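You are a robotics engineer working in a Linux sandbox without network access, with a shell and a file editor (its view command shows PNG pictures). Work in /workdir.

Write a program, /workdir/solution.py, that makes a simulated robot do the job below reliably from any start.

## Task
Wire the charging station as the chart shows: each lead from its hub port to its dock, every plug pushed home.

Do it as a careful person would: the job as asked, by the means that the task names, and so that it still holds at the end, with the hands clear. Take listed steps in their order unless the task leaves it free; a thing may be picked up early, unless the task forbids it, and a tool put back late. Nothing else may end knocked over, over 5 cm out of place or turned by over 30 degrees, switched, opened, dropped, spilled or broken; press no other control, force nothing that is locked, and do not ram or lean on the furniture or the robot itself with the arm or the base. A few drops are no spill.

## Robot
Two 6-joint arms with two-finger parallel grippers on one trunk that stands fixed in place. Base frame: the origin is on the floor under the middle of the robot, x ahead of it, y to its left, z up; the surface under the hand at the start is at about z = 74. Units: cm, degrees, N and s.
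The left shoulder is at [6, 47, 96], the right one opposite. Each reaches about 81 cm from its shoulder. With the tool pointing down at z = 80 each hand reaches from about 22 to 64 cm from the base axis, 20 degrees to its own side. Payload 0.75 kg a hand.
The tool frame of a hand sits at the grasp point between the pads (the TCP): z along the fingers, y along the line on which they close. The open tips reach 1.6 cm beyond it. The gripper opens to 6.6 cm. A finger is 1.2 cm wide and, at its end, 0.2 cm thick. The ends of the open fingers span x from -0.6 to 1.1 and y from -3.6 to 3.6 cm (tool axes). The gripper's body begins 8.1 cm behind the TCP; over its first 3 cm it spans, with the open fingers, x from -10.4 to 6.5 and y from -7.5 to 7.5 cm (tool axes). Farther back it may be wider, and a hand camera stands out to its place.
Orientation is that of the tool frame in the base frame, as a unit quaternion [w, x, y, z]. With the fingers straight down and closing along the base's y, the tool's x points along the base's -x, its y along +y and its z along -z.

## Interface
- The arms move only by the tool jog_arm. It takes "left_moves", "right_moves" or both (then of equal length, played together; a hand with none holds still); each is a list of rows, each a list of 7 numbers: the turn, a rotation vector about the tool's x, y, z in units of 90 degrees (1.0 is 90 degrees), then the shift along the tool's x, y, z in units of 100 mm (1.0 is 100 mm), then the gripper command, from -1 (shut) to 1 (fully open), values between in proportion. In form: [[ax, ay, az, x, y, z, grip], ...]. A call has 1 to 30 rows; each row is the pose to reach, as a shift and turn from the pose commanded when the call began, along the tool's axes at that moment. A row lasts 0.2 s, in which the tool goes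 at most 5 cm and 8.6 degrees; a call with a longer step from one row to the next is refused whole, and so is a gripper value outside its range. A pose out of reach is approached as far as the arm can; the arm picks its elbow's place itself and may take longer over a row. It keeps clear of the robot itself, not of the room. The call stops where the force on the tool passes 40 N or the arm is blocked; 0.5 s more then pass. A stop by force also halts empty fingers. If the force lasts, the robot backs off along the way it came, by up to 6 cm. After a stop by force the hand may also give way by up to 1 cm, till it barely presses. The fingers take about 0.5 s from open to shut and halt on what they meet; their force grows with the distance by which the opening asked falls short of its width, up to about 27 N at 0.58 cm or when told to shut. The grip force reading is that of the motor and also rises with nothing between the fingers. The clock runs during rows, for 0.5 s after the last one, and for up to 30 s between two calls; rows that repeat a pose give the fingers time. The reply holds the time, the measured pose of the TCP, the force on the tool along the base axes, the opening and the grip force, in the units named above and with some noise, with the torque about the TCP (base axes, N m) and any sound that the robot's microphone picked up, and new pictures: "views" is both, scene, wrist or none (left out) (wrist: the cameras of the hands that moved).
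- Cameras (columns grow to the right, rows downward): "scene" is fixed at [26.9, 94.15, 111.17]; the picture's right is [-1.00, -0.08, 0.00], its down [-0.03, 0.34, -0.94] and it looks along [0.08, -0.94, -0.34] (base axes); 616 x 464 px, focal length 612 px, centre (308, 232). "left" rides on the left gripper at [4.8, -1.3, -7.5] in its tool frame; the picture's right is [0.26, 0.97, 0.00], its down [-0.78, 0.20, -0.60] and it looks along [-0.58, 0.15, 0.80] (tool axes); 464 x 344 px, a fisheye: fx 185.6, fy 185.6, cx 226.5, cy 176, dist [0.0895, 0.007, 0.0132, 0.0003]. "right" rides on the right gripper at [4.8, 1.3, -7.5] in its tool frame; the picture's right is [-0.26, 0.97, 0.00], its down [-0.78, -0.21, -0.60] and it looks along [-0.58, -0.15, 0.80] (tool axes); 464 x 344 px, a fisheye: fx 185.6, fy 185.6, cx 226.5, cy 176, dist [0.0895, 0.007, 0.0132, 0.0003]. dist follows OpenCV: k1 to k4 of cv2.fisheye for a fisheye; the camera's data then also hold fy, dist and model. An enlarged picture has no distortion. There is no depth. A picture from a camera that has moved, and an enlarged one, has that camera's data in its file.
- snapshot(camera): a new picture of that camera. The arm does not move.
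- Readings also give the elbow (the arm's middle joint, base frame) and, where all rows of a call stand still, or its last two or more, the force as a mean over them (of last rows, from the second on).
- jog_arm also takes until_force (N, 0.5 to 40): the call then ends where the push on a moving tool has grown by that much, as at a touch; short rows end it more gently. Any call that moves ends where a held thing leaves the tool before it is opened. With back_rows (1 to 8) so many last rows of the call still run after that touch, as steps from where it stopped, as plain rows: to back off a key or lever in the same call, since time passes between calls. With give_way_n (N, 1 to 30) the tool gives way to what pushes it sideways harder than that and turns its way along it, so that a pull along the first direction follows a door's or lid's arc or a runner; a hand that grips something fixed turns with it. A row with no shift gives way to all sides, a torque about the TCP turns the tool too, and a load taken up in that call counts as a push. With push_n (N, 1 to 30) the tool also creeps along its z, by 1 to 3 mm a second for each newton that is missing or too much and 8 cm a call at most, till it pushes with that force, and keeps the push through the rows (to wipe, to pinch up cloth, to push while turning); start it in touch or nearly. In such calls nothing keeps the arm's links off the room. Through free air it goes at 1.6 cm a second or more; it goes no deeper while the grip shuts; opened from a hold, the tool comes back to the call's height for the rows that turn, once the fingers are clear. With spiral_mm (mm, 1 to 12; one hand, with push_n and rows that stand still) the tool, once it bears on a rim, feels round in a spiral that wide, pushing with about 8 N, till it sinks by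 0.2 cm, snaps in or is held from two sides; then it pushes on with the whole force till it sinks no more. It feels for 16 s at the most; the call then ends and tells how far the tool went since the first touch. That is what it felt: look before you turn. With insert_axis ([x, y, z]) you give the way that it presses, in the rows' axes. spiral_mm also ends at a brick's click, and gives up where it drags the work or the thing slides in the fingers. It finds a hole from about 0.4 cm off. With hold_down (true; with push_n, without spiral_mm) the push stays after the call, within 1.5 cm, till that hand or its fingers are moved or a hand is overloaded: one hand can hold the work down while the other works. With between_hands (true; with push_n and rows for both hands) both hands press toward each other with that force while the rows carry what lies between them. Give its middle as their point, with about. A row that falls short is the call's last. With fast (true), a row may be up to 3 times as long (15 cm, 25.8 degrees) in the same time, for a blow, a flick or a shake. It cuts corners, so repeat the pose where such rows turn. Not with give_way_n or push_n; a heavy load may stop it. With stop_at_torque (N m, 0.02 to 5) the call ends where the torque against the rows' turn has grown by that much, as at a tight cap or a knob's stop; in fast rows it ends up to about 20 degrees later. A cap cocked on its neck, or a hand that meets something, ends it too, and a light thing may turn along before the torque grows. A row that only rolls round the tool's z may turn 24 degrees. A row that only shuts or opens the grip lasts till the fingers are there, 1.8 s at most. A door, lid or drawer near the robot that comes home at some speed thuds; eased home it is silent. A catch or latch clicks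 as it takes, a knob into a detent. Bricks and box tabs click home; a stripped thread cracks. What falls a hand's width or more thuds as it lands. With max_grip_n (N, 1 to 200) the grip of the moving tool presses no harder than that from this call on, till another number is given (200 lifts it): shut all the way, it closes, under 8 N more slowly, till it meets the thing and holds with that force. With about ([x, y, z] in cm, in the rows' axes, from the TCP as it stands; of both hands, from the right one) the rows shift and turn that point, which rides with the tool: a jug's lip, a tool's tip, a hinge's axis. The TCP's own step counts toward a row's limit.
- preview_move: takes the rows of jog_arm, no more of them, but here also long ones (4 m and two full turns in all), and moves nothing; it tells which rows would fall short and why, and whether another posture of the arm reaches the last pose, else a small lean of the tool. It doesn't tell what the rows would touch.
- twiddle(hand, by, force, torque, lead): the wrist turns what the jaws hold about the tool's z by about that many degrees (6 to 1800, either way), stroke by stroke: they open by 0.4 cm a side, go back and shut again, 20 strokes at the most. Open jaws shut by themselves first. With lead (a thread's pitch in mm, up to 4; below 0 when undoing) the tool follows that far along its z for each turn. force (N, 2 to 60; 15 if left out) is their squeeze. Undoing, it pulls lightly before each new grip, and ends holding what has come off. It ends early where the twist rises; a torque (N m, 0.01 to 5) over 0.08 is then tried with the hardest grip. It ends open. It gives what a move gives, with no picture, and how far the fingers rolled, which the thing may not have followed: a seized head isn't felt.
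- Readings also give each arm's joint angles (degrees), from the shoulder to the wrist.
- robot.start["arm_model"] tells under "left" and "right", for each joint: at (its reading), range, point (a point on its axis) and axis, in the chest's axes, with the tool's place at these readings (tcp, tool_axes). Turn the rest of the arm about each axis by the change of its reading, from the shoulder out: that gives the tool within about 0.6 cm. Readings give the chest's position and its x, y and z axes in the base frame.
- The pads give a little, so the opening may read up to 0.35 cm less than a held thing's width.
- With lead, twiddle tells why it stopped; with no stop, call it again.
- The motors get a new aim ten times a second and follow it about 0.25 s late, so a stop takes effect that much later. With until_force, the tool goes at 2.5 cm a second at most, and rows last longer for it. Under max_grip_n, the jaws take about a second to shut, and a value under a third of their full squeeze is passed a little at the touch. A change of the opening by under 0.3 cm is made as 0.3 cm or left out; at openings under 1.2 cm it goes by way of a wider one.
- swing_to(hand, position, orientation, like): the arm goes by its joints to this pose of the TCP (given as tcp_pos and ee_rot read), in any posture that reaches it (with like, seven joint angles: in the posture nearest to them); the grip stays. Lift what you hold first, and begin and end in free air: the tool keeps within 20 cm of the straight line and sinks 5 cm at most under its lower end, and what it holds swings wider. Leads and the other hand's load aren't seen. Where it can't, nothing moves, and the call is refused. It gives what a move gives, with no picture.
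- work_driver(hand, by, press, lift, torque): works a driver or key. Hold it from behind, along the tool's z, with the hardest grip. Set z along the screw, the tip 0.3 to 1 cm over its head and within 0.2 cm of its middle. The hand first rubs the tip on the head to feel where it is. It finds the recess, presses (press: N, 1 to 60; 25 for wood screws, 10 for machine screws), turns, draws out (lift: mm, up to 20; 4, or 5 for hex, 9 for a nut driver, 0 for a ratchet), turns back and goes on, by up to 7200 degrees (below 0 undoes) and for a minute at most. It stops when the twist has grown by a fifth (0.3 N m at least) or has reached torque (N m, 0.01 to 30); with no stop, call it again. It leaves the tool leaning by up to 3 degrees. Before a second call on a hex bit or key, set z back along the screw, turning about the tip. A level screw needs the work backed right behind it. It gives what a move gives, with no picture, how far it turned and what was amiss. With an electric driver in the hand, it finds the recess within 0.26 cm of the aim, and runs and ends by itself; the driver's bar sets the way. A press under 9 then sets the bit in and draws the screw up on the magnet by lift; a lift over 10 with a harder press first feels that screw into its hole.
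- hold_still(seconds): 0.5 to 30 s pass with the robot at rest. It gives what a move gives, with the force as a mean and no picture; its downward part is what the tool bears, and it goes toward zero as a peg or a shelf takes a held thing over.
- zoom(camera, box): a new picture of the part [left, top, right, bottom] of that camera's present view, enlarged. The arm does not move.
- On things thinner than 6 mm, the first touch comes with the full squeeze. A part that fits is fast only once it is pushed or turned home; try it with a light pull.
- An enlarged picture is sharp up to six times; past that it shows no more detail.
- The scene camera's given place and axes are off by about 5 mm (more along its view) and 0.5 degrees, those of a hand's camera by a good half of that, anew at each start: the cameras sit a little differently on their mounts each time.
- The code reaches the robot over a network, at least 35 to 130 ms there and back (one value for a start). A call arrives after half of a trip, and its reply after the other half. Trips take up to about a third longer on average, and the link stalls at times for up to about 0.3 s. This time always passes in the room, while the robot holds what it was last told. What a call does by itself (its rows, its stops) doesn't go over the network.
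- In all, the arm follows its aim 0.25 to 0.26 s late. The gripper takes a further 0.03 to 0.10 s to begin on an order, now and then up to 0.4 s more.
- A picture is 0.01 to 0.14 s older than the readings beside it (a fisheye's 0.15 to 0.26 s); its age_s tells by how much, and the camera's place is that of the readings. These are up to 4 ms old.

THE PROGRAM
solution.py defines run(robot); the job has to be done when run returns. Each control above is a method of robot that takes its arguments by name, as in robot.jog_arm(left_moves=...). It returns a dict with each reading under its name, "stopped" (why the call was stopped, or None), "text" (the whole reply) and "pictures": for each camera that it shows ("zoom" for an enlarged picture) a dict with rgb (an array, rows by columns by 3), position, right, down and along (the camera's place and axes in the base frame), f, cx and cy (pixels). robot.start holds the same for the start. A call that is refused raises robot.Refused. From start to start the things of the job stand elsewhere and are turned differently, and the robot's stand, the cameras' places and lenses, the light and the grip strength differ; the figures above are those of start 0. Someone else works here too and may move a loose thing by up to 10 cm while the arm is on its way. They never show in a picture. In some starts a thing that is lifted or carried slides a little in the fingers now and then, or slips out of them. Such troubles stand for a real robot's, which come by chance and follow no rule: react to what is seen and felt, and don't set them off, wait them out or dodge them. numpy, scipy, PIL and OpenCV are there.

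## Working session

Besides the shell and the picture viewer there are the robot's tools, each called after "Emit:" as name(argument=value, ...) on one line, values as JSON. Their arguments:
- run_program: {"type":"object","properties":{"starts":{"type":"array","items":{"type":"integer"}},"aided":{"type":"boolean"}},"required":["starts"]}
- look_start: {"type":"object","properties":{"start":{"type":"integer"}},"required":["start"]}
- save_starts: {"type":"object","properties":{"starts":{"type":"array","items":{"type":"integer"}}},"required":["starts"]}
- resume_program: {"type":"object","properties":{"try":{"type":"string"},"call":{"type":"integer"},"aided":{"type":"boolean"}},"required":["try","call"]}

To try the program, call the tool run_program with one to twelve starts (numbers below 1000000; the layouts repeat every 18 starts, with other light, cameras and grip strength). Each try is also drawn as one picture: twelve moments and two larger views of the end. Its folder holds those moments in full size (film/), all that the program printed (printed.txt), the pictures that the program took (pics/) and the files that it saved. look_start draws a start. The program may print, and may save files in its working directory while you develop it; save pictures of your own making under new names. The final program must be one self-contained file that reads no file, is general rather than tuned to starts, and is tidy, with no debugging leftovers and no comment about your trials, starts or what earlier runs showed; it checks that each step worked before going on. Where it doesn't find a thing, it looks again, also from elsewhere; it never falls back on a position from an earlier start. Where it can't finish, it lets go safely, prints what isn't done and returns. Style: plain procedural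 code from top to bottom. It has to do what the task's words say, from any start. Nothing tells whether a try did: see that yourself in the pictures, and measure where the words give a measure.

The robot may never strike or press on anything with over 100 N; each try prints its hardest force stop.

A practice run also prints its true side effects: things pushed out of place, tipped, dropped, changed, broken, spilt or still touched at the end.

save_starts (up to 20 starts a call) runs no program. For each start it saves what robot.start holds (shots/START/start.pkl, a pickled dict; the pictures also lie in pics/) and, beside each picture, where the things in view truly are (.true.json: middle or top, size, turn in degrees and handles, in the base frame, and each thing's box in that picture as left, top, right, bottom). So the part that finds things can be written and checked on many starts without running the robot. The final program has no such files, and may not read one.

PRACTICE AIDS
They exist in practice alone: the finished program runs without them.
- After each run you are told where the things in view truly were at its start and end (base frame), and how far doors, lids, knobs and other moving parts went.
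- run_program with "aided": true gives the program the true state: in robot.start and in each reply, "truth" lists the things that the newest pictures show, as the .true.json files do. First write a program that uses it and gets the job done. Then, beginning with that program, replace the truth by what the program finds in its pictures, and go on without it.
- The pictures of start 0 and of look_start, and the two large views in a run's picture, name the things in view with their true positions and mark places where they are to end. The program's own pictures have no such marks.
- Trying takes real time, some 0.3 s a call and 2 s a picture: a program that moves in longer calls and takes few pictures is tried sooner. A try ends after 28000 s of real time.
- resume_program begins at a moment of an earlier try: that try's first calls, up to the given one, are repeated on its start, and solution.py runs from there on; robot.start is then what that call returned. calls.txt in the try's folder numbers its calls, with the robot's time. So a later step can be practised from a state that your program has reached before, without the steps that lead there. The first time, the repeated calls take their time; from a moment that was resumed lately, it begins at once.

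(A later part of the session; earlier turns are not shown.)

```bash
cd /workdir && cat src/p2.py src/p3.py src/debug.py; cat build.py
```

```text
# ---------------------------------------------------------------- fitting edge models

def chain(points, facing, dark=0):
    """Edges through these points, each as start, end, the way its face looks, and whether
    the dark side is known (1 or -1 for the side)."""
    return [[*a, *b, *facing, dark] for a, b in zip(points, points[1:])]


def port_edges(kind, y=0.0):
    w, h = PORT[kind]
    if kind == 'barrel':
        rim = [(1.023 * w * np.cos(a), 1.023 * h * np.sin(a)) for a in np.linspace(0, 2 * np.pi, 13)]
    else:
        rim = [(-w, -h), (w, -h), (w, h), (-w, h), (-w, -h)]
    return chain([(0, y + a, b) for a, b in rim], (-1, 0, 0), -1)


def box_edges(kind):
    """The hub (kind 'wide') or a dock, seen from the middle of its ports, with x into the box."""
    front = (-1, 0, 0)
    if kind == 'wide':
        edges = chain([(0.09, -8.44, -2.23), (0.09, 8.44, -2.23)], front)
        edges += chain([(0.09, -8.8, -1.93), (0.09, -8.8, 1.62), (0.09, 8.8, 1.62), (0.09, 8.8, -1.93)], front)
        edges += chain([(6.59, -8.44, 1.57), (6.59, 8.44, 1.57)], UP)
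        for y in (-8.94, 8.94):
            edges += chain([(0.6, y, 1.57), (6.1, y, 1.57)], UP)
        for y in HUB_PORTS:
            edges += port_edges(kind, y)
        return np.array(edges)
    edges = chain([(0.15, -4.2, -2.5), (0.15, 4.2, -2.5)], front)
    edges += chain([(0.07, -4.5, 0.91), (0.07, 4.5, 0.91)], front)
    edges += chain([(x, y, 1.76) for x, y in [(0.07, -4.5), (0.07, 4.5), (6.64, 4.5), (6.64, -4.5), (0.07, -4.5)]], UP)
    for y in (-4.48, 4.48):
        edges += chain([(0.12, y, -2.3), (0.07, y, 1.76)], front)
    return np.array(edges + port_edges(kind))


def visible_pieces(pic, edges, p, R):
    """Cut the edges that face the camera into pieces of some 14 pixels: starts, ends, dark sides."""
    eye = (pic.at - p) @ R
    pieces = []
    for edge in edges:
        a, b, facing = edge[:3], edge[3:6], edge[6:9]
        if unit(eye - (a + b) / 2) @ facing > 0.15:
            length = max(np.linalg.norm(project(pic, p + R @ a) - project(pic, p + R @ b)), 6)
            cuts = np.linspace(1.5 / length, 1 - 1.5 / length, int(np.clip(round(length / 14), 1, 60)) + 1)
            pieces += [[*(a + (b - a) * s), *(a + (b - a) * t), edge[9]] for s, t in zip(cuts, cuts[1:])]
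    pieces = np.reshape(pieces, (-1, 7))
    return pieces[:, :3], pieces[:, 3:6], pieces[:, 6]


def find_steps(pic, a, b, dark, reach):
    """Look across each piece for a step in colour: its pixel, the way across, and its strength."""
    normal = unit((b - a) @ [[0, 1], [-1, 0]])
    offsets = np.arange(-reach - 3, reach + 3.01, 0.5)
    along = a[:, None] + (b - a)[:, None] * ((np.arange(8) + 0.5) / 8)[:, None]
    grid = along[:, :, None] + normal[:, None, None] * offsets[:, None]
    profile = sample(pic.raw, grid.reshape(-1, len(offsets), 2)).reshape(len(a), 8, -1, 3).mean(1)
    slope = 2 * gaussian_filter1d(profile, 1.6 if reach < 5 else 2.4, axis=1, order=1)[:, 5:-5]
    offsets, known = offsets[5:-5], dark[:, None] != 0
    size = np.where(known, np.maximum(slope.sum(2) * dark[:, None] / 3 ** 0.5, 0), np.linalg.norm(slope, axis=2))
    peak = (size >= np.roll(size, 1, 1)) & (size >= np.roll(size, -1, 1))
    merit = np.where(known, size, np.minimum(size, 10)) * np.exp(-0.5 * (offsets / reach) ** 2) * peak
    k = merit.argmax(1).clip(1, len(offsets) - 2)
    before, top, after = (size[np.arange(len(a)), k + d] for d in (-1, 0, 1))
    shift = offsets[k] + 0.25 * np.clip((before - after) / np.minimum(before - 2 * top + after, -1e-6), -1, 1)
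    pixels = (a + b) / 2 + normal * shift[:, None]
    inside = ((pixels > 5) & (pixels < np.array(pic.raw.shape[1::-1]) - 6)).all(1)
    return pixels, normal, top * inside


def fit_edges(pic, edges, p0, R0, reaches, doubt=(3, 3, 3, 2, 2, 2), unseen=1.0):
    """Fit an edge model to a picture, from a guess that is good to about doubt (three turns, three shifts).
    Gives its pose and the share of its edges that were found, in which hidden ones weigh unseen."""
    def pose(x):
        return p0 + x[3:], from_rotvec(x[:3]) @ R0

    def misfit(x):
        p, R = pose(x)
        return ((project(pic, p + (a + b) / 2 @ R.T) - pixels) * normal).sum(1) * weight

    def cost(x):
        return np.r_[robust(misfit(x) * 5 / reach), x / doubt]

    x = np.zeros(6)
    for reach in reaches:
        p, R = pose(x)
        a, b, dark = visible_pieces(pic, edges, p, R)
        if len(a) < 6:
            return p0, R0, 0.0
        pixels, normal, strength = find_steps(pic, project(pic, p + a @ R.T), project(pic, p + b @ R.T), dark, reach)
        seen = sample(pic.hidden, pixels[None], 1)[0] == 0
        weight = np.clip((strength - 0.5) / 2, 0, 1) * np.where(dark != 0, 1.5, 1) * seen
        x = least_squares(cost, x, x_scale=[3, 3, 3, 1, 1, 1], max_nfev=25).x
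    found = (np.abs(misfit(x)) < weight) * np.minimum(weight, 1)
    draw_edges(pic, edges, *pose(x), pixels, found)  #D
    return *pose(x), np.average(found, weights=(1 + 3 * np.abs(dark)) * np.where(seen, 1, unseen))


def calibrate_camera(hand):
    """Find where the camera sits from where the open fingertips appear."""
    R = true_axes(hand)
    pic = close_view(hand, hand.pos + 1.2 * R[:, 2], 180)
    pic.hidden[:] = 0
    edges = [edge for side in (-1, 1) for edge in chain(on_finger(hand, FINGERTIP, side), -UP, side)]
    p, _, score = fit_edges(pic, np.array(edges), hand.pos, R, (30, 20, 12, 6, 3), doubt=[0.02] * 3 + [0.6] * 3)
    shift = R.T @ (hand.pos - p)
    note('mount', hand.side, (hand.mount + shift).round(2), round(score, 2))  #D
    if score < 0.6 or np.linalg.norm(shift) > 1.2:
        return False
    hand.mount += shift
    return True


# ---------------------------------------------------------------- hub and docks

def edge_maps(pic):
    """For each of twelve directions, how near each pixel is to an edge that runs across it."""
    smooth = cv2.GaussianBlur(pic.raw, (0, 0), 1.2)
    gx, gy = cv2.Sobel(smooth, -1, 1, 0) / 8, cv2.Sobel(smooth, -1, 0, 1) / 8
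    xx, yy, xy = (gx * gx).sum(2), (gy * gy).sum(2), (gx * gy).sum(2)
    strength = np.clip((np.sqrt(xx + yy) - 0.7) / 2, 0, 1) * (1 - pic.hidden)
    angle = np.arctan2(2 * xy, xx - yy)
    disc = cv2.getStructuringElement(cv2.MORPH_ELLIPSE, (7, 7))
    maps = [strength * np.clip(4 * np.cos(angle - k * np.pi / 6) - 3, 0, 1) for k in range(12)]
    return np.array([cv2.GaussianBlur(cv2.dilate(cv2.GaussianBlur(m, (0, 0), 1.2), disc), (0, 0), 1.5) for m in maps])


def find_port(pic, p, R, kind, radius):
    """The clearest port-shaped patch on a box's face within radius of p, and how clear it is."""
    steps = np.arange(-int((radius + 1.2) * 30), int((radius + 1.2) * 30) + 1) / 30
    y, z = np.meshgrid(steps, steps)
    pixels = project(pic, p + y[..., None] * R[:, 1] + z[..., None] * R[:, 2])
    face = sample(cv2.GaussianBlur(pic.raw, (0, 0), 0.7), pixels)
    seen = (sample(pic.hidden, pixels, 1) == 0).astype(np.float32)
    a, b = np.meshgrid(np.arange(-33, 34) / 30, np.arange(-33, 34) / 30)
    w, h = PORT[kind]
    outside = np.hypot(a, b) - w if kind == 'barrel' else np.maximum(np.abs(a) - w, np.abs(b) - h)

    def statistics(region):
        kernel = region.astype(np.float32) / region.sum()
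        share = cv2.filter2D(seen, -1, kernel) + 1e-6
        mean = cv2.filter2D(face * seen[..., None], -1, kernel) / share[..., None]
        square = cv2.filter2D((face ** 2).sum(2) * seen, -1, kernel) / share
        return mean, np.maximum(square - (mean ** 2).sum(2), 0), share

    hole, hole_spread, hole_share = statistics(outside < -0.03)
    rim, rim_spread, rim_share = statistics((outside > 0.06) & (outside < 0.3))
    clear = np.linalg.norm(rim - hole, axis=2) / np.sqrt(rim_spread + 0.3 * hole_spread + 9)
    clear *= (hole_share > 0.6) & (rim_share > 0.5) & (np.hypot(y, z) < radius)
    best = np.unravel_index(clear.argmax(), clear.shape)
    return p + y[best] * R[:, 1] + z[best] * R[:, 2], clear[best]


def find_boxes(pic, kind, centre, half_depth, half_width, most):
    """Try a box's edges at all places round centre; gives the best fits as (score, position, axes)."""
    maps, edges = edge_maps(pic), box_edges(kind)
    places = centre + np.stack(np.meshgrid(np.arange(-half_depth, half_depth, 0.3), np.arange(-half_width, half_width, 0.3),
                                           [-1.0, 0.0, 1.0]), -1).reshape(-1, 3)
    guesses = []
    for heading in (-10, -5, 0, 5, 10):
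        R = turn('z', heading)
        a, b, dark = visible_pieces(pic, edges, centre, R)
        run = project(pic, centre + b @ R.T) - project(pic, centre + a @ R.T)
        way = np.round(np.arctan2(run[:, 1], run[:, 0]) * 12 / np.pi + 6).astype(int) % 12
        pixels = np.round(project(pic, places[:, None] + (a + b) / 2 @ R.T)).astype(int)
        inside = pixels.clip(0, np.array(maps.shape[:0:-1]) - 1)
        hits = maps[way, inside[..., 1], inside[..., 0]] * (inside == pixels).all(2)
        scores = np.average(hits, axis=1, weights=1 + 3 * np.abs(dark))
        guesses += [(scores[k], places[k], R) for k in np.argsort(-scores)[:300]]
    seeds = []
    for _, p, R in sorted(guesses, key=lambda guess: -guess[0]):
        near = [np.linalg.norm(p - q) for q, _ in seeds]
        if len(seeds) < most and min(near, default=9) > 0.7 and sum(d < 3 for d in near) < 3:
            seeds.append((p, R))
    fits = [fit_edges(pic, edges, p, R, (10, 6, 3, 2)) for p, R in seeds]
    upright = [(score, p, R) for p, R, score in fits if R[2, 2] > 0.97 and abs(p[2] - centre[2]) < 3]
    return sorted(upright, key=lambda fit: -fit[0])


def straighten(hand, p, R, axes):
    """A box was seen at p and R but truly has these axes: correct the hand's lean, and give p anew."""
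    fix = axes @ R.T
    hand.lean = hand.read.T @ fix @ true_axes(hand)
    return hand.pos + fix @ (p - hand.pos)


def port_clearness(pic, p, R, kind):
    return min(find_port(pic, p + y * R[:, 1], R, kind, 0.15)[1] for y in (HUB_PORTS if kind == 'wide' else [0]))


def dock_label(pic, p, R):
    """The strip of a dock's top that bears its name, seen square on."""
    y, x = np.meshgrid(np.linspace(4.2, -4.2, 196), np.linspace(2.6, 0.4, 52))
    return sample(pic.rgb, project(pic, p + np.stack([x, y, np.full_like(x, 1.76)], -1) @ R.T))


# ---------------------------------------------------------------- the chart

def chart_bars(pic, row_x):
    """For each colour the longest bar behind the row, as the rays to its left and its right end."""
    bars = {}
    for colour, mask in pic.lead.items():
        count, labels = cv2.connectedComponents(mask.astype(np.uint8))
        longest = 20
        for k in range(1, count):
            pixels = np.argwhere(labels == k)[:, ::-1]
            if len(pixels) < 25:
                continue
            middle = pixels.mean(0)
            way = np.linalg.eigh(np.cov(pixels.T))[1][:, 1]
            along, across = (pixels - middle) @ way, (pixels - middle) @ [-way[1], way[0]]
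            ray = rays(pic, middle)
            behind = pic.at[0] + ray[0] * (TABLE - pic.at[2]) / min(ray[2], -0.01) > row_x + 10
            if behind and np.ptp(along) > max(longest, 4 * np.ptp(across)):
                longest = np.ptp(along)
                ends = rays(pic, middle + np.outer([along.min(), along.max()], way))
                bars[colour] = ends[np.argsort(-np.arctan2(ends[:, 1], ends[:, 0]))]
    return bars


def chart_rows(pic, bars):
    """For each colour the hub port that its bar starts from, counted from 0, and the label that it leads to."""
    ends = np.array(list(bars.values()))
    ranks = np.argsort(np.argsort(-ends[..., 2], axis=0), axis=0)
    sheet = np.stack([np.tile([0.0, 1.0], (len(bars), 1)), ranks], -1).reshape(-1, 2)
    pixels = project(pic, pic.at + ends).reshape(-1, 2)
    warp = cv2.findHomography(sheet, pixels)[0]
    if warp is None or np.abs(cv2.perspectiveTransform(sheet[None], warp)[0] - pixels).max() > 6:
        return None
    rows = {}
    for colour, (port, line) in zip(bars, ranks):
        grid = np.stack(np.meshgrid(np.linspace(0.97, 1.76, 234), line + np.linspace(-0.34, 0.34, 78)), -1)
        label = cv2.perspectiveTransform(grid, warp)
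        if label.min() < 0 or label.max() > len(pic.rgb):
            return None
        rows[colour] = port, sample(pic.rgb, label)
    return rows


def likeness(on_chart, on_dock):
    """How well a dock's name matches a label on the chart, up to 1."""
    label, name = (cv2.GaussianBlur(patch.mean(2), (0, 0), 1.5) for patch in (on_chart, on_dock))
    return max(cv2.matchTemplate(label, cv2.resize(name, None, fx=scale, fy=scale), cv2.TM_CCOEFF_NORMED).max()
               for scale in np.arange(0.88, 1.13, 0.03))


# ---------------------------------------------------------------- plugs

def plug_pattern(pic, middle, zoom, kind, heading):
    """A plug's shape as the camera sees it, in weights that sum to 1 over the plug and to -1 over a rim round it."""
    def drawn(points):
        pixels = project(pic, middle + np.array(points) @ turn('z', heading).T) - project(pic, middle)
        return np.round(16 * (40 + zoom * pixels)).astype(np.int32)

    shape = np.zeros((81, 81), np.uint8)
    corners = np.array(list(product((-0.5, 0.5), repeat=3))) * (np.array(BODY[kind]) - 0.3)
    cv2.fillConvexPoly(shape, cv2.convexHull(drawn(corners)), 1, shift=4)
    cv2.line(shape, *drawn([(-1.4, 0, 0), (-2.9, 0, 0)]), 1, 4, shift=4)
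    rim = cv2.dilate(shape, cv2.getStructuringElement(cv2.MORPH_ELLIPSE, (11, 11))) - cv2.dilate(shape, np.ones((3, 3)))
    cv2.line(rim, *drawn([(-2.0, 0, 0), (-3.5, 0, 0)]), 0, 9, shift=4)
    return (shape / shape.sum() - rim / rim.sum()).astype(np.float32)


def match_plug(pic, colour, middle, kinds):
    """The plug that best explains a patch of colour: its rough pose, and how well each kind matches there."""
    centre, zoom = project(pic, middle), 10 * np.linalg.norm(middle - pic.at) / pic.f
    grid = centre + np.stack(np.meshgrid(np.arange(-55, 56), np.arange(-55, 56)), -1) / zoom
    patch = sample(pic.strength[colour], grid)
    unknown = sample(np.any([*pic.lead.values(), *pic.finger.values()], 0) & ~pic.lead[colour], grid, 1)
    patch = np.maximum(np.clip(1.5 * patch / patch[50:61, 50:61].max() - 0.25, 0, 1), 0.4 * unknown)
    headings = np.arange(-180, 180, 6)
    scores = np.array([[cv2.matchTemplate(patch, plug_pattern(pic, middle, zoom, kind, heading), cv2.TM_CCORR)
                        for heading in headings] for kind in kinds])
    _, k, row, column = np.unravel_index(scores.argmax(), scores.shape)
    ray, R = rays(pic, centre + np.array([column - 15, row - 15]) / zoom), turn('z', headings[k])
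    middle = pic.at + ray * (middle[2] - pic.at[2]) / ray[2]
    return SimpleNamespace(p=middle + 1.4 * R[:, 0], R=R, middle=middle, match=dict(zip(kinds, scores.max((1, 2, 3)))),
                           score=scores.max(), distance=np.linalg.norm(middle - pic.at))


def distinct(spots, apart):
    """The best of each group of spots that lie together, best first."""
    kept = []
    for spot in sorted(spots, key=lambda spot: 0.003 * spot.distance - spot.score):
        if all(np.linalg.norm(spot.middle - other.middle) > apart for other in kept):
            kept.append(spot)
    return kept


def spot_plugs(pic, job, low, high, level):
    """What looks like a plug of the job's lead, between two corners of a level plane."""
    x, y = np.meshgrid(np.arange(low[0], high[0], 0.1), np.arange(low[1], high[1], 0.1))
    plane = np.stack([x, y, np.full_like(x, level)], -1)
    top = (sample(pic.lead[job.colour], project(pic, plane)) > 0.5).astype(np.uint8)
    thickness = 0.2 * cv2.distanceTransform(cv2.morphologyEx(top, cv2.MORPH_CLOSE, np.ones((3, 3))), cv2.DIST_L2, 5)
    spots = []
    while thickness.max() > 0.8 and len(spots) < 8:
        thickest = plane[np.unravel_index(thickness.argmax(), thickness.shape)]
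        spots.append(match_plug(pic, job.colour, thickest, (job.kind, job.mate.kind)))
        for done, radius in ((thickest, 1.2), (spots[-1].middle, 2.5)):
            thickness[np.linalg.norm(plane - done, axis=2) < radius] = 0
    return distinct([spot for spot in spots if spot.score > 0.55], 2.0)


def lead_outline(pic, colour, ignore):
    """Points on the outline of a lead, to a fraction of a pixel, except where other things hide it."""
    mask = cv2.morphologyEx(pic.lead[colour].astype(np.uint8), cv2.MORPH_CLOSE, np.ones((3, 3)))
    contours = [c[:, 0] for c in cv2.findContours(mask, cv2.RETR_LIST, cv2.CHAIN_APPROX_NONE)[0] if len(c) > 40]
    others = np.any([pic.lead[c] for c in HUE if c != colour], 0).astype(np.uint8)
    others = cv2.dilate(cv2.morphologyEx(others, cv2.MORPH_OPEN, np.ones((5, 5))) | ignore, np.ones((7, 7)))
    points = np.vstack(contours + [np.zeros((1, 2), int)])[::2]
    points = points[(points.min(1) > 5) & (points.max(1) < len(mask) - 6) & (others[points[:, 1], points[:, 0]] == 0)]
    gy, gx = np.gradient(gaussian_filter(mask.astype(np.float32), 2.0))
    outward = -unit(np.stack([gx, gy], -1)[points[:, 1], points[:, 0]])
    offsets = np.arange(-4, 4.01, 0.25)
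    across = points[:, None] + offsets[:, None] * outward[:, None]
    tint = map_coordinates(gaussian_filter(pic.rgb @ TINT[colour], 0.7), [across[..., 1], across[..., 0]], order=1)
    drop = tint[:, :-4] - tint[:, 4:]
    weight = np.maximum(drop - 0.6 * drop.max(1, keepdims=True), 0) + 1e-9
    return points + outward * (weight @ offsets[2:-2] / weight.sum(1))[:, None]


def ray_gaps(eye, directions, starts, ends):
    """How near each ray comes to each line segment, and how far along the segment that is."""
    a, e = starts - eye, ends - starts
    ad, ed = directions @ a.T, directions @ e.T
    ee, ae, aa = (e * e).sum(1) - ed * ed, (a * e).sum(1) - ad * ed, (a * a).sum(1) - ad * ad
    t = np.clip(-ae / (ee + 1e-12), 0, 1)
    return np.sqrt(np.maximum(aa + 2 * t * ae + t * t * ee, 0)), t


def outline_misfit(eye, directions, shape):
    """By how much rays pass a plug, a rounded block with a cone behind it, and which of them go to its cable."""
    length, width, height = BODY[shape]
    rounding = 0.2
    low, high = np.array([-length, -width / 2, -height / 2]) + rounding, np.array([0, width / 2, height / 2]) - rounding
    corners = np.array([[high[k] if i >> k & 1 else low[k] for k in range(3)] for i in range(8)])
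    first, second = np.array([(i, i | bit) for i in range(8) for bit in (1, 2, 4) if not i & bit]).T
    gap = ray_gaps(eye, directions, corners[first], corners[second])[0].min(1)
    t0, t1 = (low - eye) / directions, (high - eye) / directions
    through = np.minimum(t0, t1).max(1) < np.maximum(t0, t1).min(1)
    body = np.where(through, -gap, gap) - rounding
    gap, t = (v[:, 0] for v in ray_gaps(eye, directions, np.array([[-length, 0, 0]]), np.array([[-length - 1, 0, 0]])))
    cone = gap - (0.38 - 0.11 * t)
    return np.minimum(body, cone), (t > 0.93) & (cone < body)


def fit_plug(pic, colour, shape, p0, R0, doubt, ignore):
    """Fit a plug to its outline, from a guess that is good to about doubt (three turns and three shifts
    in the plug's axes). Gives its pose, the length of outline that fits, and the share of it that does."""
    pixels = lead_outline(pic, colour, ignore)
    directions = rays(pic, pixels)
    near = np.linalg.norm(np.cross(p0 - 1.6 * R0[:, 0] - pic.at, directions), axis=1) < 2.9
    pixels, directions = pixels[near], directions[near]
    if len(pixels) < 20:
        return SimpleNamespace(p=p0, R=R0, shape=shape, length=0.0, share=0.0)

    def pose(x):
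        return p0 + R0 @ x[3:], R0 @ from_rotvec(x[:3])

    def misfit(x, used):
        p, R = pose(x)
        return outline_misfit((pic.at - p) @ R, directions[used] @ R, shape)

    x, every = np.zeros(6), slice(None)
    for scale in (0.2, 0.08, 0.04, 0.015):
        gaps, cable = misfit(x, every)
        used = ~cable & (gaps < 0.2 + 2.5 * scale)
        x = least_squares(lambda x: np.r_[0.3 * robust(misfit(x, used)[0] / scale), x / doubt], x, x_scale=doubt, max_nfev=20).x
    p, R = pose(x)
    gaps, cable = misfit(x, every)
    gaps = np.where(cable, np.inf, np.abs(gaps))
    draw_points(pic, pixels, gaps)  #D
    good = (gaps < 0.025).sum()
    return SimpleNamespace(p=p, R=R, shape=shape, length=2.2 * good * np.linalg.norm(p - pic.at) / pic.f,
                           share=good / max((gaps < 0.6).sum(), 1))


import pickle as _pickle
_LOG = dict(pics=[], n=0)
DRAW = False
_TXT = open('notes.txt', 'w') if __name__ != 'dev' else None
np.set_printoptions(suppress=True, linewidth=200, legacy='1.25')
def note(*a): print(*a, file=_TXT, flush=True)
def trace(hand, reply):
    _LOG['t'] = reply['t']; hand.force = np.array(reply[hand.side + '_contact_force'])
    extra = [s[:140] for s in reply['text'].split('chest axes')[-1].split('\n')[1:] if s.strip() and 'so far' not in s]
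    if extra: note('   >>', reply['t'], extra)
def keep(hand, shot, pic):
    pic.n = _LOG['n']; _LOG['n'] += 1
    pic.state = dict(side=hand.side, pos=hand.pos, read=hand.read, gap=hand.gap, lean=hand.lean.copy(), mount=hand.mount.copy())
    _LOG['pics'].append(pic.state)
def draw_edges(pic, edges, p, R, pixels, found):
    im = pic.raw[..., ::-1].astype(np.uint8).copy()
    for e in edges:
        a, b = project(pic, p + e[:6].reshape(2, 3) @ R.T).clip(-3000, 3000)
        cv2.line(im, tuple((a * 16).round().astype(int)), tuple((b * 16).round().astype(int)), (0, 255, 0), 1, cv2.LINE_AA, 4)
    for m, g in zip(pixels, found): cv2.circle(im, tuple(m.clip(-3000, 3000).round().astype(int)), 2, (255, 0, 0) if g > .3 else (0, 0, 255), -1)
    pic.drawn = im
def draw_points(pic, pixels, misfit):
    im = getattr(pic, 'drawn', pic.raw[..., ::-1].astype(np.uint8)).copy()
    for q, e in zip(pixels, misfit): cv2.circle(im, tuple(int(round(a)) for a in q), 1, (0, 0, 0) if e > 50 else (255, 255, 0) if abs(e) < 0.02 else (255, 0, 255), -1)
    pic.drawn = im
def redraw(pic, colour, fit):
    fit_plug(pic, colour, fit.shape, fit.p, fit.R, np.full(6, 1e-4), pic.finger[1] | pic.finger[-1])
import time as _time
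_T0 = _time.time()
def clock():
    save_log()
    if _LOG['t'] > LIMIT: raise SystemExit
    return f"t={_LOG['t']} real={_time.time() - _T0:.0f} cpu={_time.process_time():.0f}"
LIMIT = 1300
def standoff(hand, job, grip): return job.axes.T @ (hand.pos + true_axes(hand) @ grip[0] - job.port[hand.side])
def show(pic, tag, **more):
    pic.state.update(more)
    if _TXT is None: return
    note('   [pic', pic.n, tag + ']') if tag in ('plug', 'near', 'port', 'inspect') else None
    cv2.imwrite(f'd{pic.n:03d}_{tag}.jpg', getattr(pic, 'drawn', pic.raw[..., ::-1].astype(np.uint8)))
def save_log(**more):
    _LOG.update(more); _pickle.dump(_LOG, open('log.pkl', 'wb'))
# python3 build.py [final] : src/p*.py -> solution.py (with debug hooks unless final); dev.py always has the hooks
import sys, glob
text = ''.join(open(f).read() for f in sorted(glob.glob('/workdir/src/p?.py')))
dev = text + '\n' + open('/workdir/src/debug.py').read()
open('/workdir/dev.py', 'w').write(dev)
if 'final' in sys.argv:
    dev = ''.join(l for l in text.splitlines(True) if not l.rstrip().endswith('#D'))
for extra in sys.argv[1:]:
    if extra.endswith('.py'): dev += open(extra).read()
open('/workdir/solution.py', 'w').write(dev)
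```

Emit:
run_program(starts=[9,4,8,17])

```text
start 9: the program ran to its end; ended at 682 s after 658 calls; force stops 0; side effects: none; picture: runs/027_start9/film.png
truly, at the start (base frame, cm): green lead middle [25.7, 20.9, 74.2]; green wide plug middle [33.2, 9.1, 74.5], turned -115.0 degrees; green slim plug middle [39.4, 22.7, 74.5], turned -115.0 degrees; red lead middle [31.8, 38.6, 74.2]; red wide plug middle [40.7, 27.9, 74.5], turned -108.0 degrees; red barrel plug middle [45.2, 42.2, 74.6], turned -108.0 degrees; yellow lead middle [31.7, -31.5, 74.2]; yellow wide plug middle [37.2, -18.8, 74.5], turned -56.0 degrees; yellow barrel plug middle [45.6, -31.2, 74.6], turned -56.0 degrees; orange lead middle [30.1, -11.9, 74.2]; orange wide plug middle [37.4, 0.0, 74.5], turned -64.0 degrees; orange slim plug middle [43.8, -13.6, 74.5], turned -64.0 degrees; wiring chart middle [72.1, -3.1, 87.3], turned -90.0 degrees
truly, at the end (base frame, cm): green lead middle [38.1, 25.2, 74.9]; green wide plug middle [48.0, 11.0, 76.3], turned -91.0 degrees; green slim plug middle [47.9, 39.5, 76.4], turned -89.0 degrees; red lead middle [43.0, 1.1, 77.0]; red wide plug middle [48.0, 7.0, 76.4], turned -90.0 degrees; red barrel plug middle [48.0, -14.6, 76.4], turned -87.0 degrees; yellow lead middle [37.9, 14.2, 77.1]; yellow wide plug middle [48.0, 3.0, 76.4], turned -91.0 degrees; yellow barrel plug middle [48.1, 24.5, 76.4], turned -91.0 degrees; orange lead middle [38.0, -14.9, 75.0]; orange wide plug middle [48.0, -1.0, 76.4], turned -90.0 degrees; orange slim plug middle [47.8, -29.2, 76.4], turned -98.0 degrees
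All plugs are home.

start 4: the program ran to its end; ended at 772 s after 757 calls; force stops 0; side effects: none; picture: runs/027_start4/film.png
truly, at the start (base frame, cm): green lead middle [30.3, 14.3, 74.2]; green wide plug middle [44.2, 15.1, 74.5], turned -54.0 degrees; green slim plug middle [35.4, 27.2, 74.5], turned -54.0 degrees; red lead middle [31.9, 47.2, 74.2]; red wide plug middle [40.6, 36.4, 74.5], turned -108.0 degrees; red barrel plug middle [45.3, 50.6, 74.6], turned -108.0 degrees; yellow lead middle [30.8, -34.0, 74.2]; yellow wide plug middle [37.0, -21.6, 74.5], turned -59.0 degrees; yellow barrel plug middle [44.7, -34.4, 74.6], turned -59.0 degrees; orange lead middle [27.2, -5.6, 74.2]; orange wide plug middle [37.9, 3.2, 74.5], turned -83.0 degrees; orange slim plug middle [39.6, -11.7, 74.5], turned -83.0 degrees; wiring chart middle [73.8, 7.9, 87.3], turned -86.0 degrees
truly, at the end (base frame, cm): green lead middle [38.7, 23.6, 75.1]; green wide plug middle [48.0, 11.0, 76.4], turned -89.0 degrees; green slim plug middle [47.9, 39.5, 76.5], turned -90.0 degrees; red lead middle [37.9, -4.6, 76.9]; red wide plug middle [48.0, 7.0, 76.4], turned -89.0 degrees; red barrel plug middle [48.1, -14.5, 76.4], turned -89.0 degrees; yellow lead middle [39.4, 11.4, 76.8]; yellow wide plug middle [48.0, 3.1, 76.4], turned -92.0 degrees; yellow barrel plug middle [48.0, 24.4, 76.4], turned -87.0 degrees; orange lead middle [38.1, -15.1, 74.9]; orange wide plug middle [48.0, -1.1, 76.3], turned -88.0 degrees; orange slim plug middle [47.9, -29.4, 76.4], turned -93.0 degrees
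the green lead in its dock: stopped in row 1 (left hand): the held thing left the tool; the commanded pose is now the measured one
the yellow lead in its dock: the plug is not in the fingers
All plugs are home.

start 8: the program ran to its end; ended at 924 s after 898 calls; force stops 0; side effects: none; picture: runs/027_start8/film.png
truly, at the start (base frame, cm): green lead middle [30.9, 19.7, 74.2]; green wide plug middle [40.9, 10.0, 74.5], turned -101.0 degrees; green slim plug middle [43.7, 24.8, 74.5], turned -101.0 degrees; red lead middle [33.1, 44.2, 74.2]; red wide plug middle [39.4, 31.8, 74.5], turned -120.0 degrees; red barrel plug middle [47.0, 44.7, 74.6], turned -120.0 degrees; yellow lead middle [31.0, -22.3, 74.2]; yellow wide plug middle [44.9, -20.8, 74.5], turned -117.0 degrees; yellow barrel plug middle [38.0, -34.1, 74.6], turned -117.0 degrees; orange lead middle [29.1, -7.3, 74.2]; orange wide plug middle [38.6, 2.7, 74.5], turned -75.0 degrees; orange slim plug middle [42.3, -11.8, 74.5], turned -77.0 degrees
truly, at the end (base frame, cm): green lead middle [38.2, 24.3, 75.8]; green wide plug middle [48.0, 11.0, 76.4], turned -91.0 degrees; green slim plug middle [47.9, 39.5, 76.5], turned -89.0 degrees; red lead middle [42.4, 1.0, 76.2]; red wide plug middle [48.0, 6.9, 76.4], turned -87.0 degrees; red barrel plug middle [48.0, -14.4, 76.4], turned -92.0 degrees; yellow lead middle [37.5, 13.6, 76.8]; yellow wide plug middle [48.0, 3.0, 76.4], turned -90.0 degrees; yellow barrel plug middle [47.9, 24.5, 76.4], turned -90.0 degrees; orange lead middle [38.1, -15.5, 75.0]; orange wide plug middle [48.0, -1.1, 76.3], turned -88.0 degrees; orange slim plug middle [47.9, -29.5, 76.4], turned -91.0 degrees
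the yellow lead in hub port 3: stopped in row 1 (left hand): the arm was blocked; the commanded pose is now the measured one
the yellow lead in hub port 3: stopped in row 1 (left hand): the arm was blocked; the commanded pose is now the measured one
the yellow lead in hub port 3: stopped in row 1 (left hand): the arm was blocked; the commanded pose is now the measured one
the yellow lead in hub port 3: stopped in row 1 (left hand): the arm was blocked; the commanded pose is now the measured one
All plugs are home.

start 17: the program ran to its end; ended at 627 s after 622 calls; force stops 1, the hardest at 52 N; side effects: none; picture: runs/027_start17/film.png
truly, at the start (base frame, cm): green lead middle [25.1, 16.1, 74.3]; green wide plug middle [33.4, 4.9, 74.5], turned -110.0 degrees; green slim plug middle [38.6, 19.0, 74.5], turned -111.0 degrees; red lead middle [30.5, 28.0, 74.2]; red wide plug middle [45.5, 25.4, 74.5], turned -56.0 degrees; red barrel plug middle [37.1, 37.8, 74.6], turned -56.0 degrees; yellow lead middle [33.5, -28.1, 74.2]; yellow wide plug middle [44.5, -19.6, 74.5], turned -85.0 degrees; yellow barrel plug middle [45.9, -34.5, 74.6], turned -85.0 degrees; orange lead middle [28.9, 2.0, 74.2]; orange wide plug middle [42.8, 2.2, 74.5], turned -122.0 degrees; orange slim plug middle [34.8, -10.5, 74.5], turned -122.0 degrees
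truly, at the end (base frame, cm): green lead middle [38.8, 23.4, 75.0]; green wide plug middle [48.0, 11.0, 76.3], turned -90.0 degrees; green slim plug middle [47.9, 39.4, 76.4], turned -87.0 degrees; red lead middle [39.0, 0.1, 75.2]; red wide plug middle [48.0, 7.0, 76.4], turned -91.0 degrees; red barrel plug middle [48.0, -14.5, 76.4], turned 89.0 degrees; yellow lead middle [38.0, 14.5, 77.0]; yellow wide plug middle [48.0, 3.0, 76.4], turned -90.0 degrees; yellow barrel plug middle [48.1, 24.5, 76.4], turned -90.0 degrees; orange lead middle [38.1, -15.0, 74.9]; orange wide plug middle [48.0, -1.0, 76.4], turned -89.0 degrees; orange slim plug middle [47.9, -29.4, 76.4], turned -93.0 degrees
the red lead in its dock: stopped in row 1 (left hand): the force on the tool passed its limit at 52 N (the readings are from after the stop); the commanded pose is now the measured one
All plugs are home.
```

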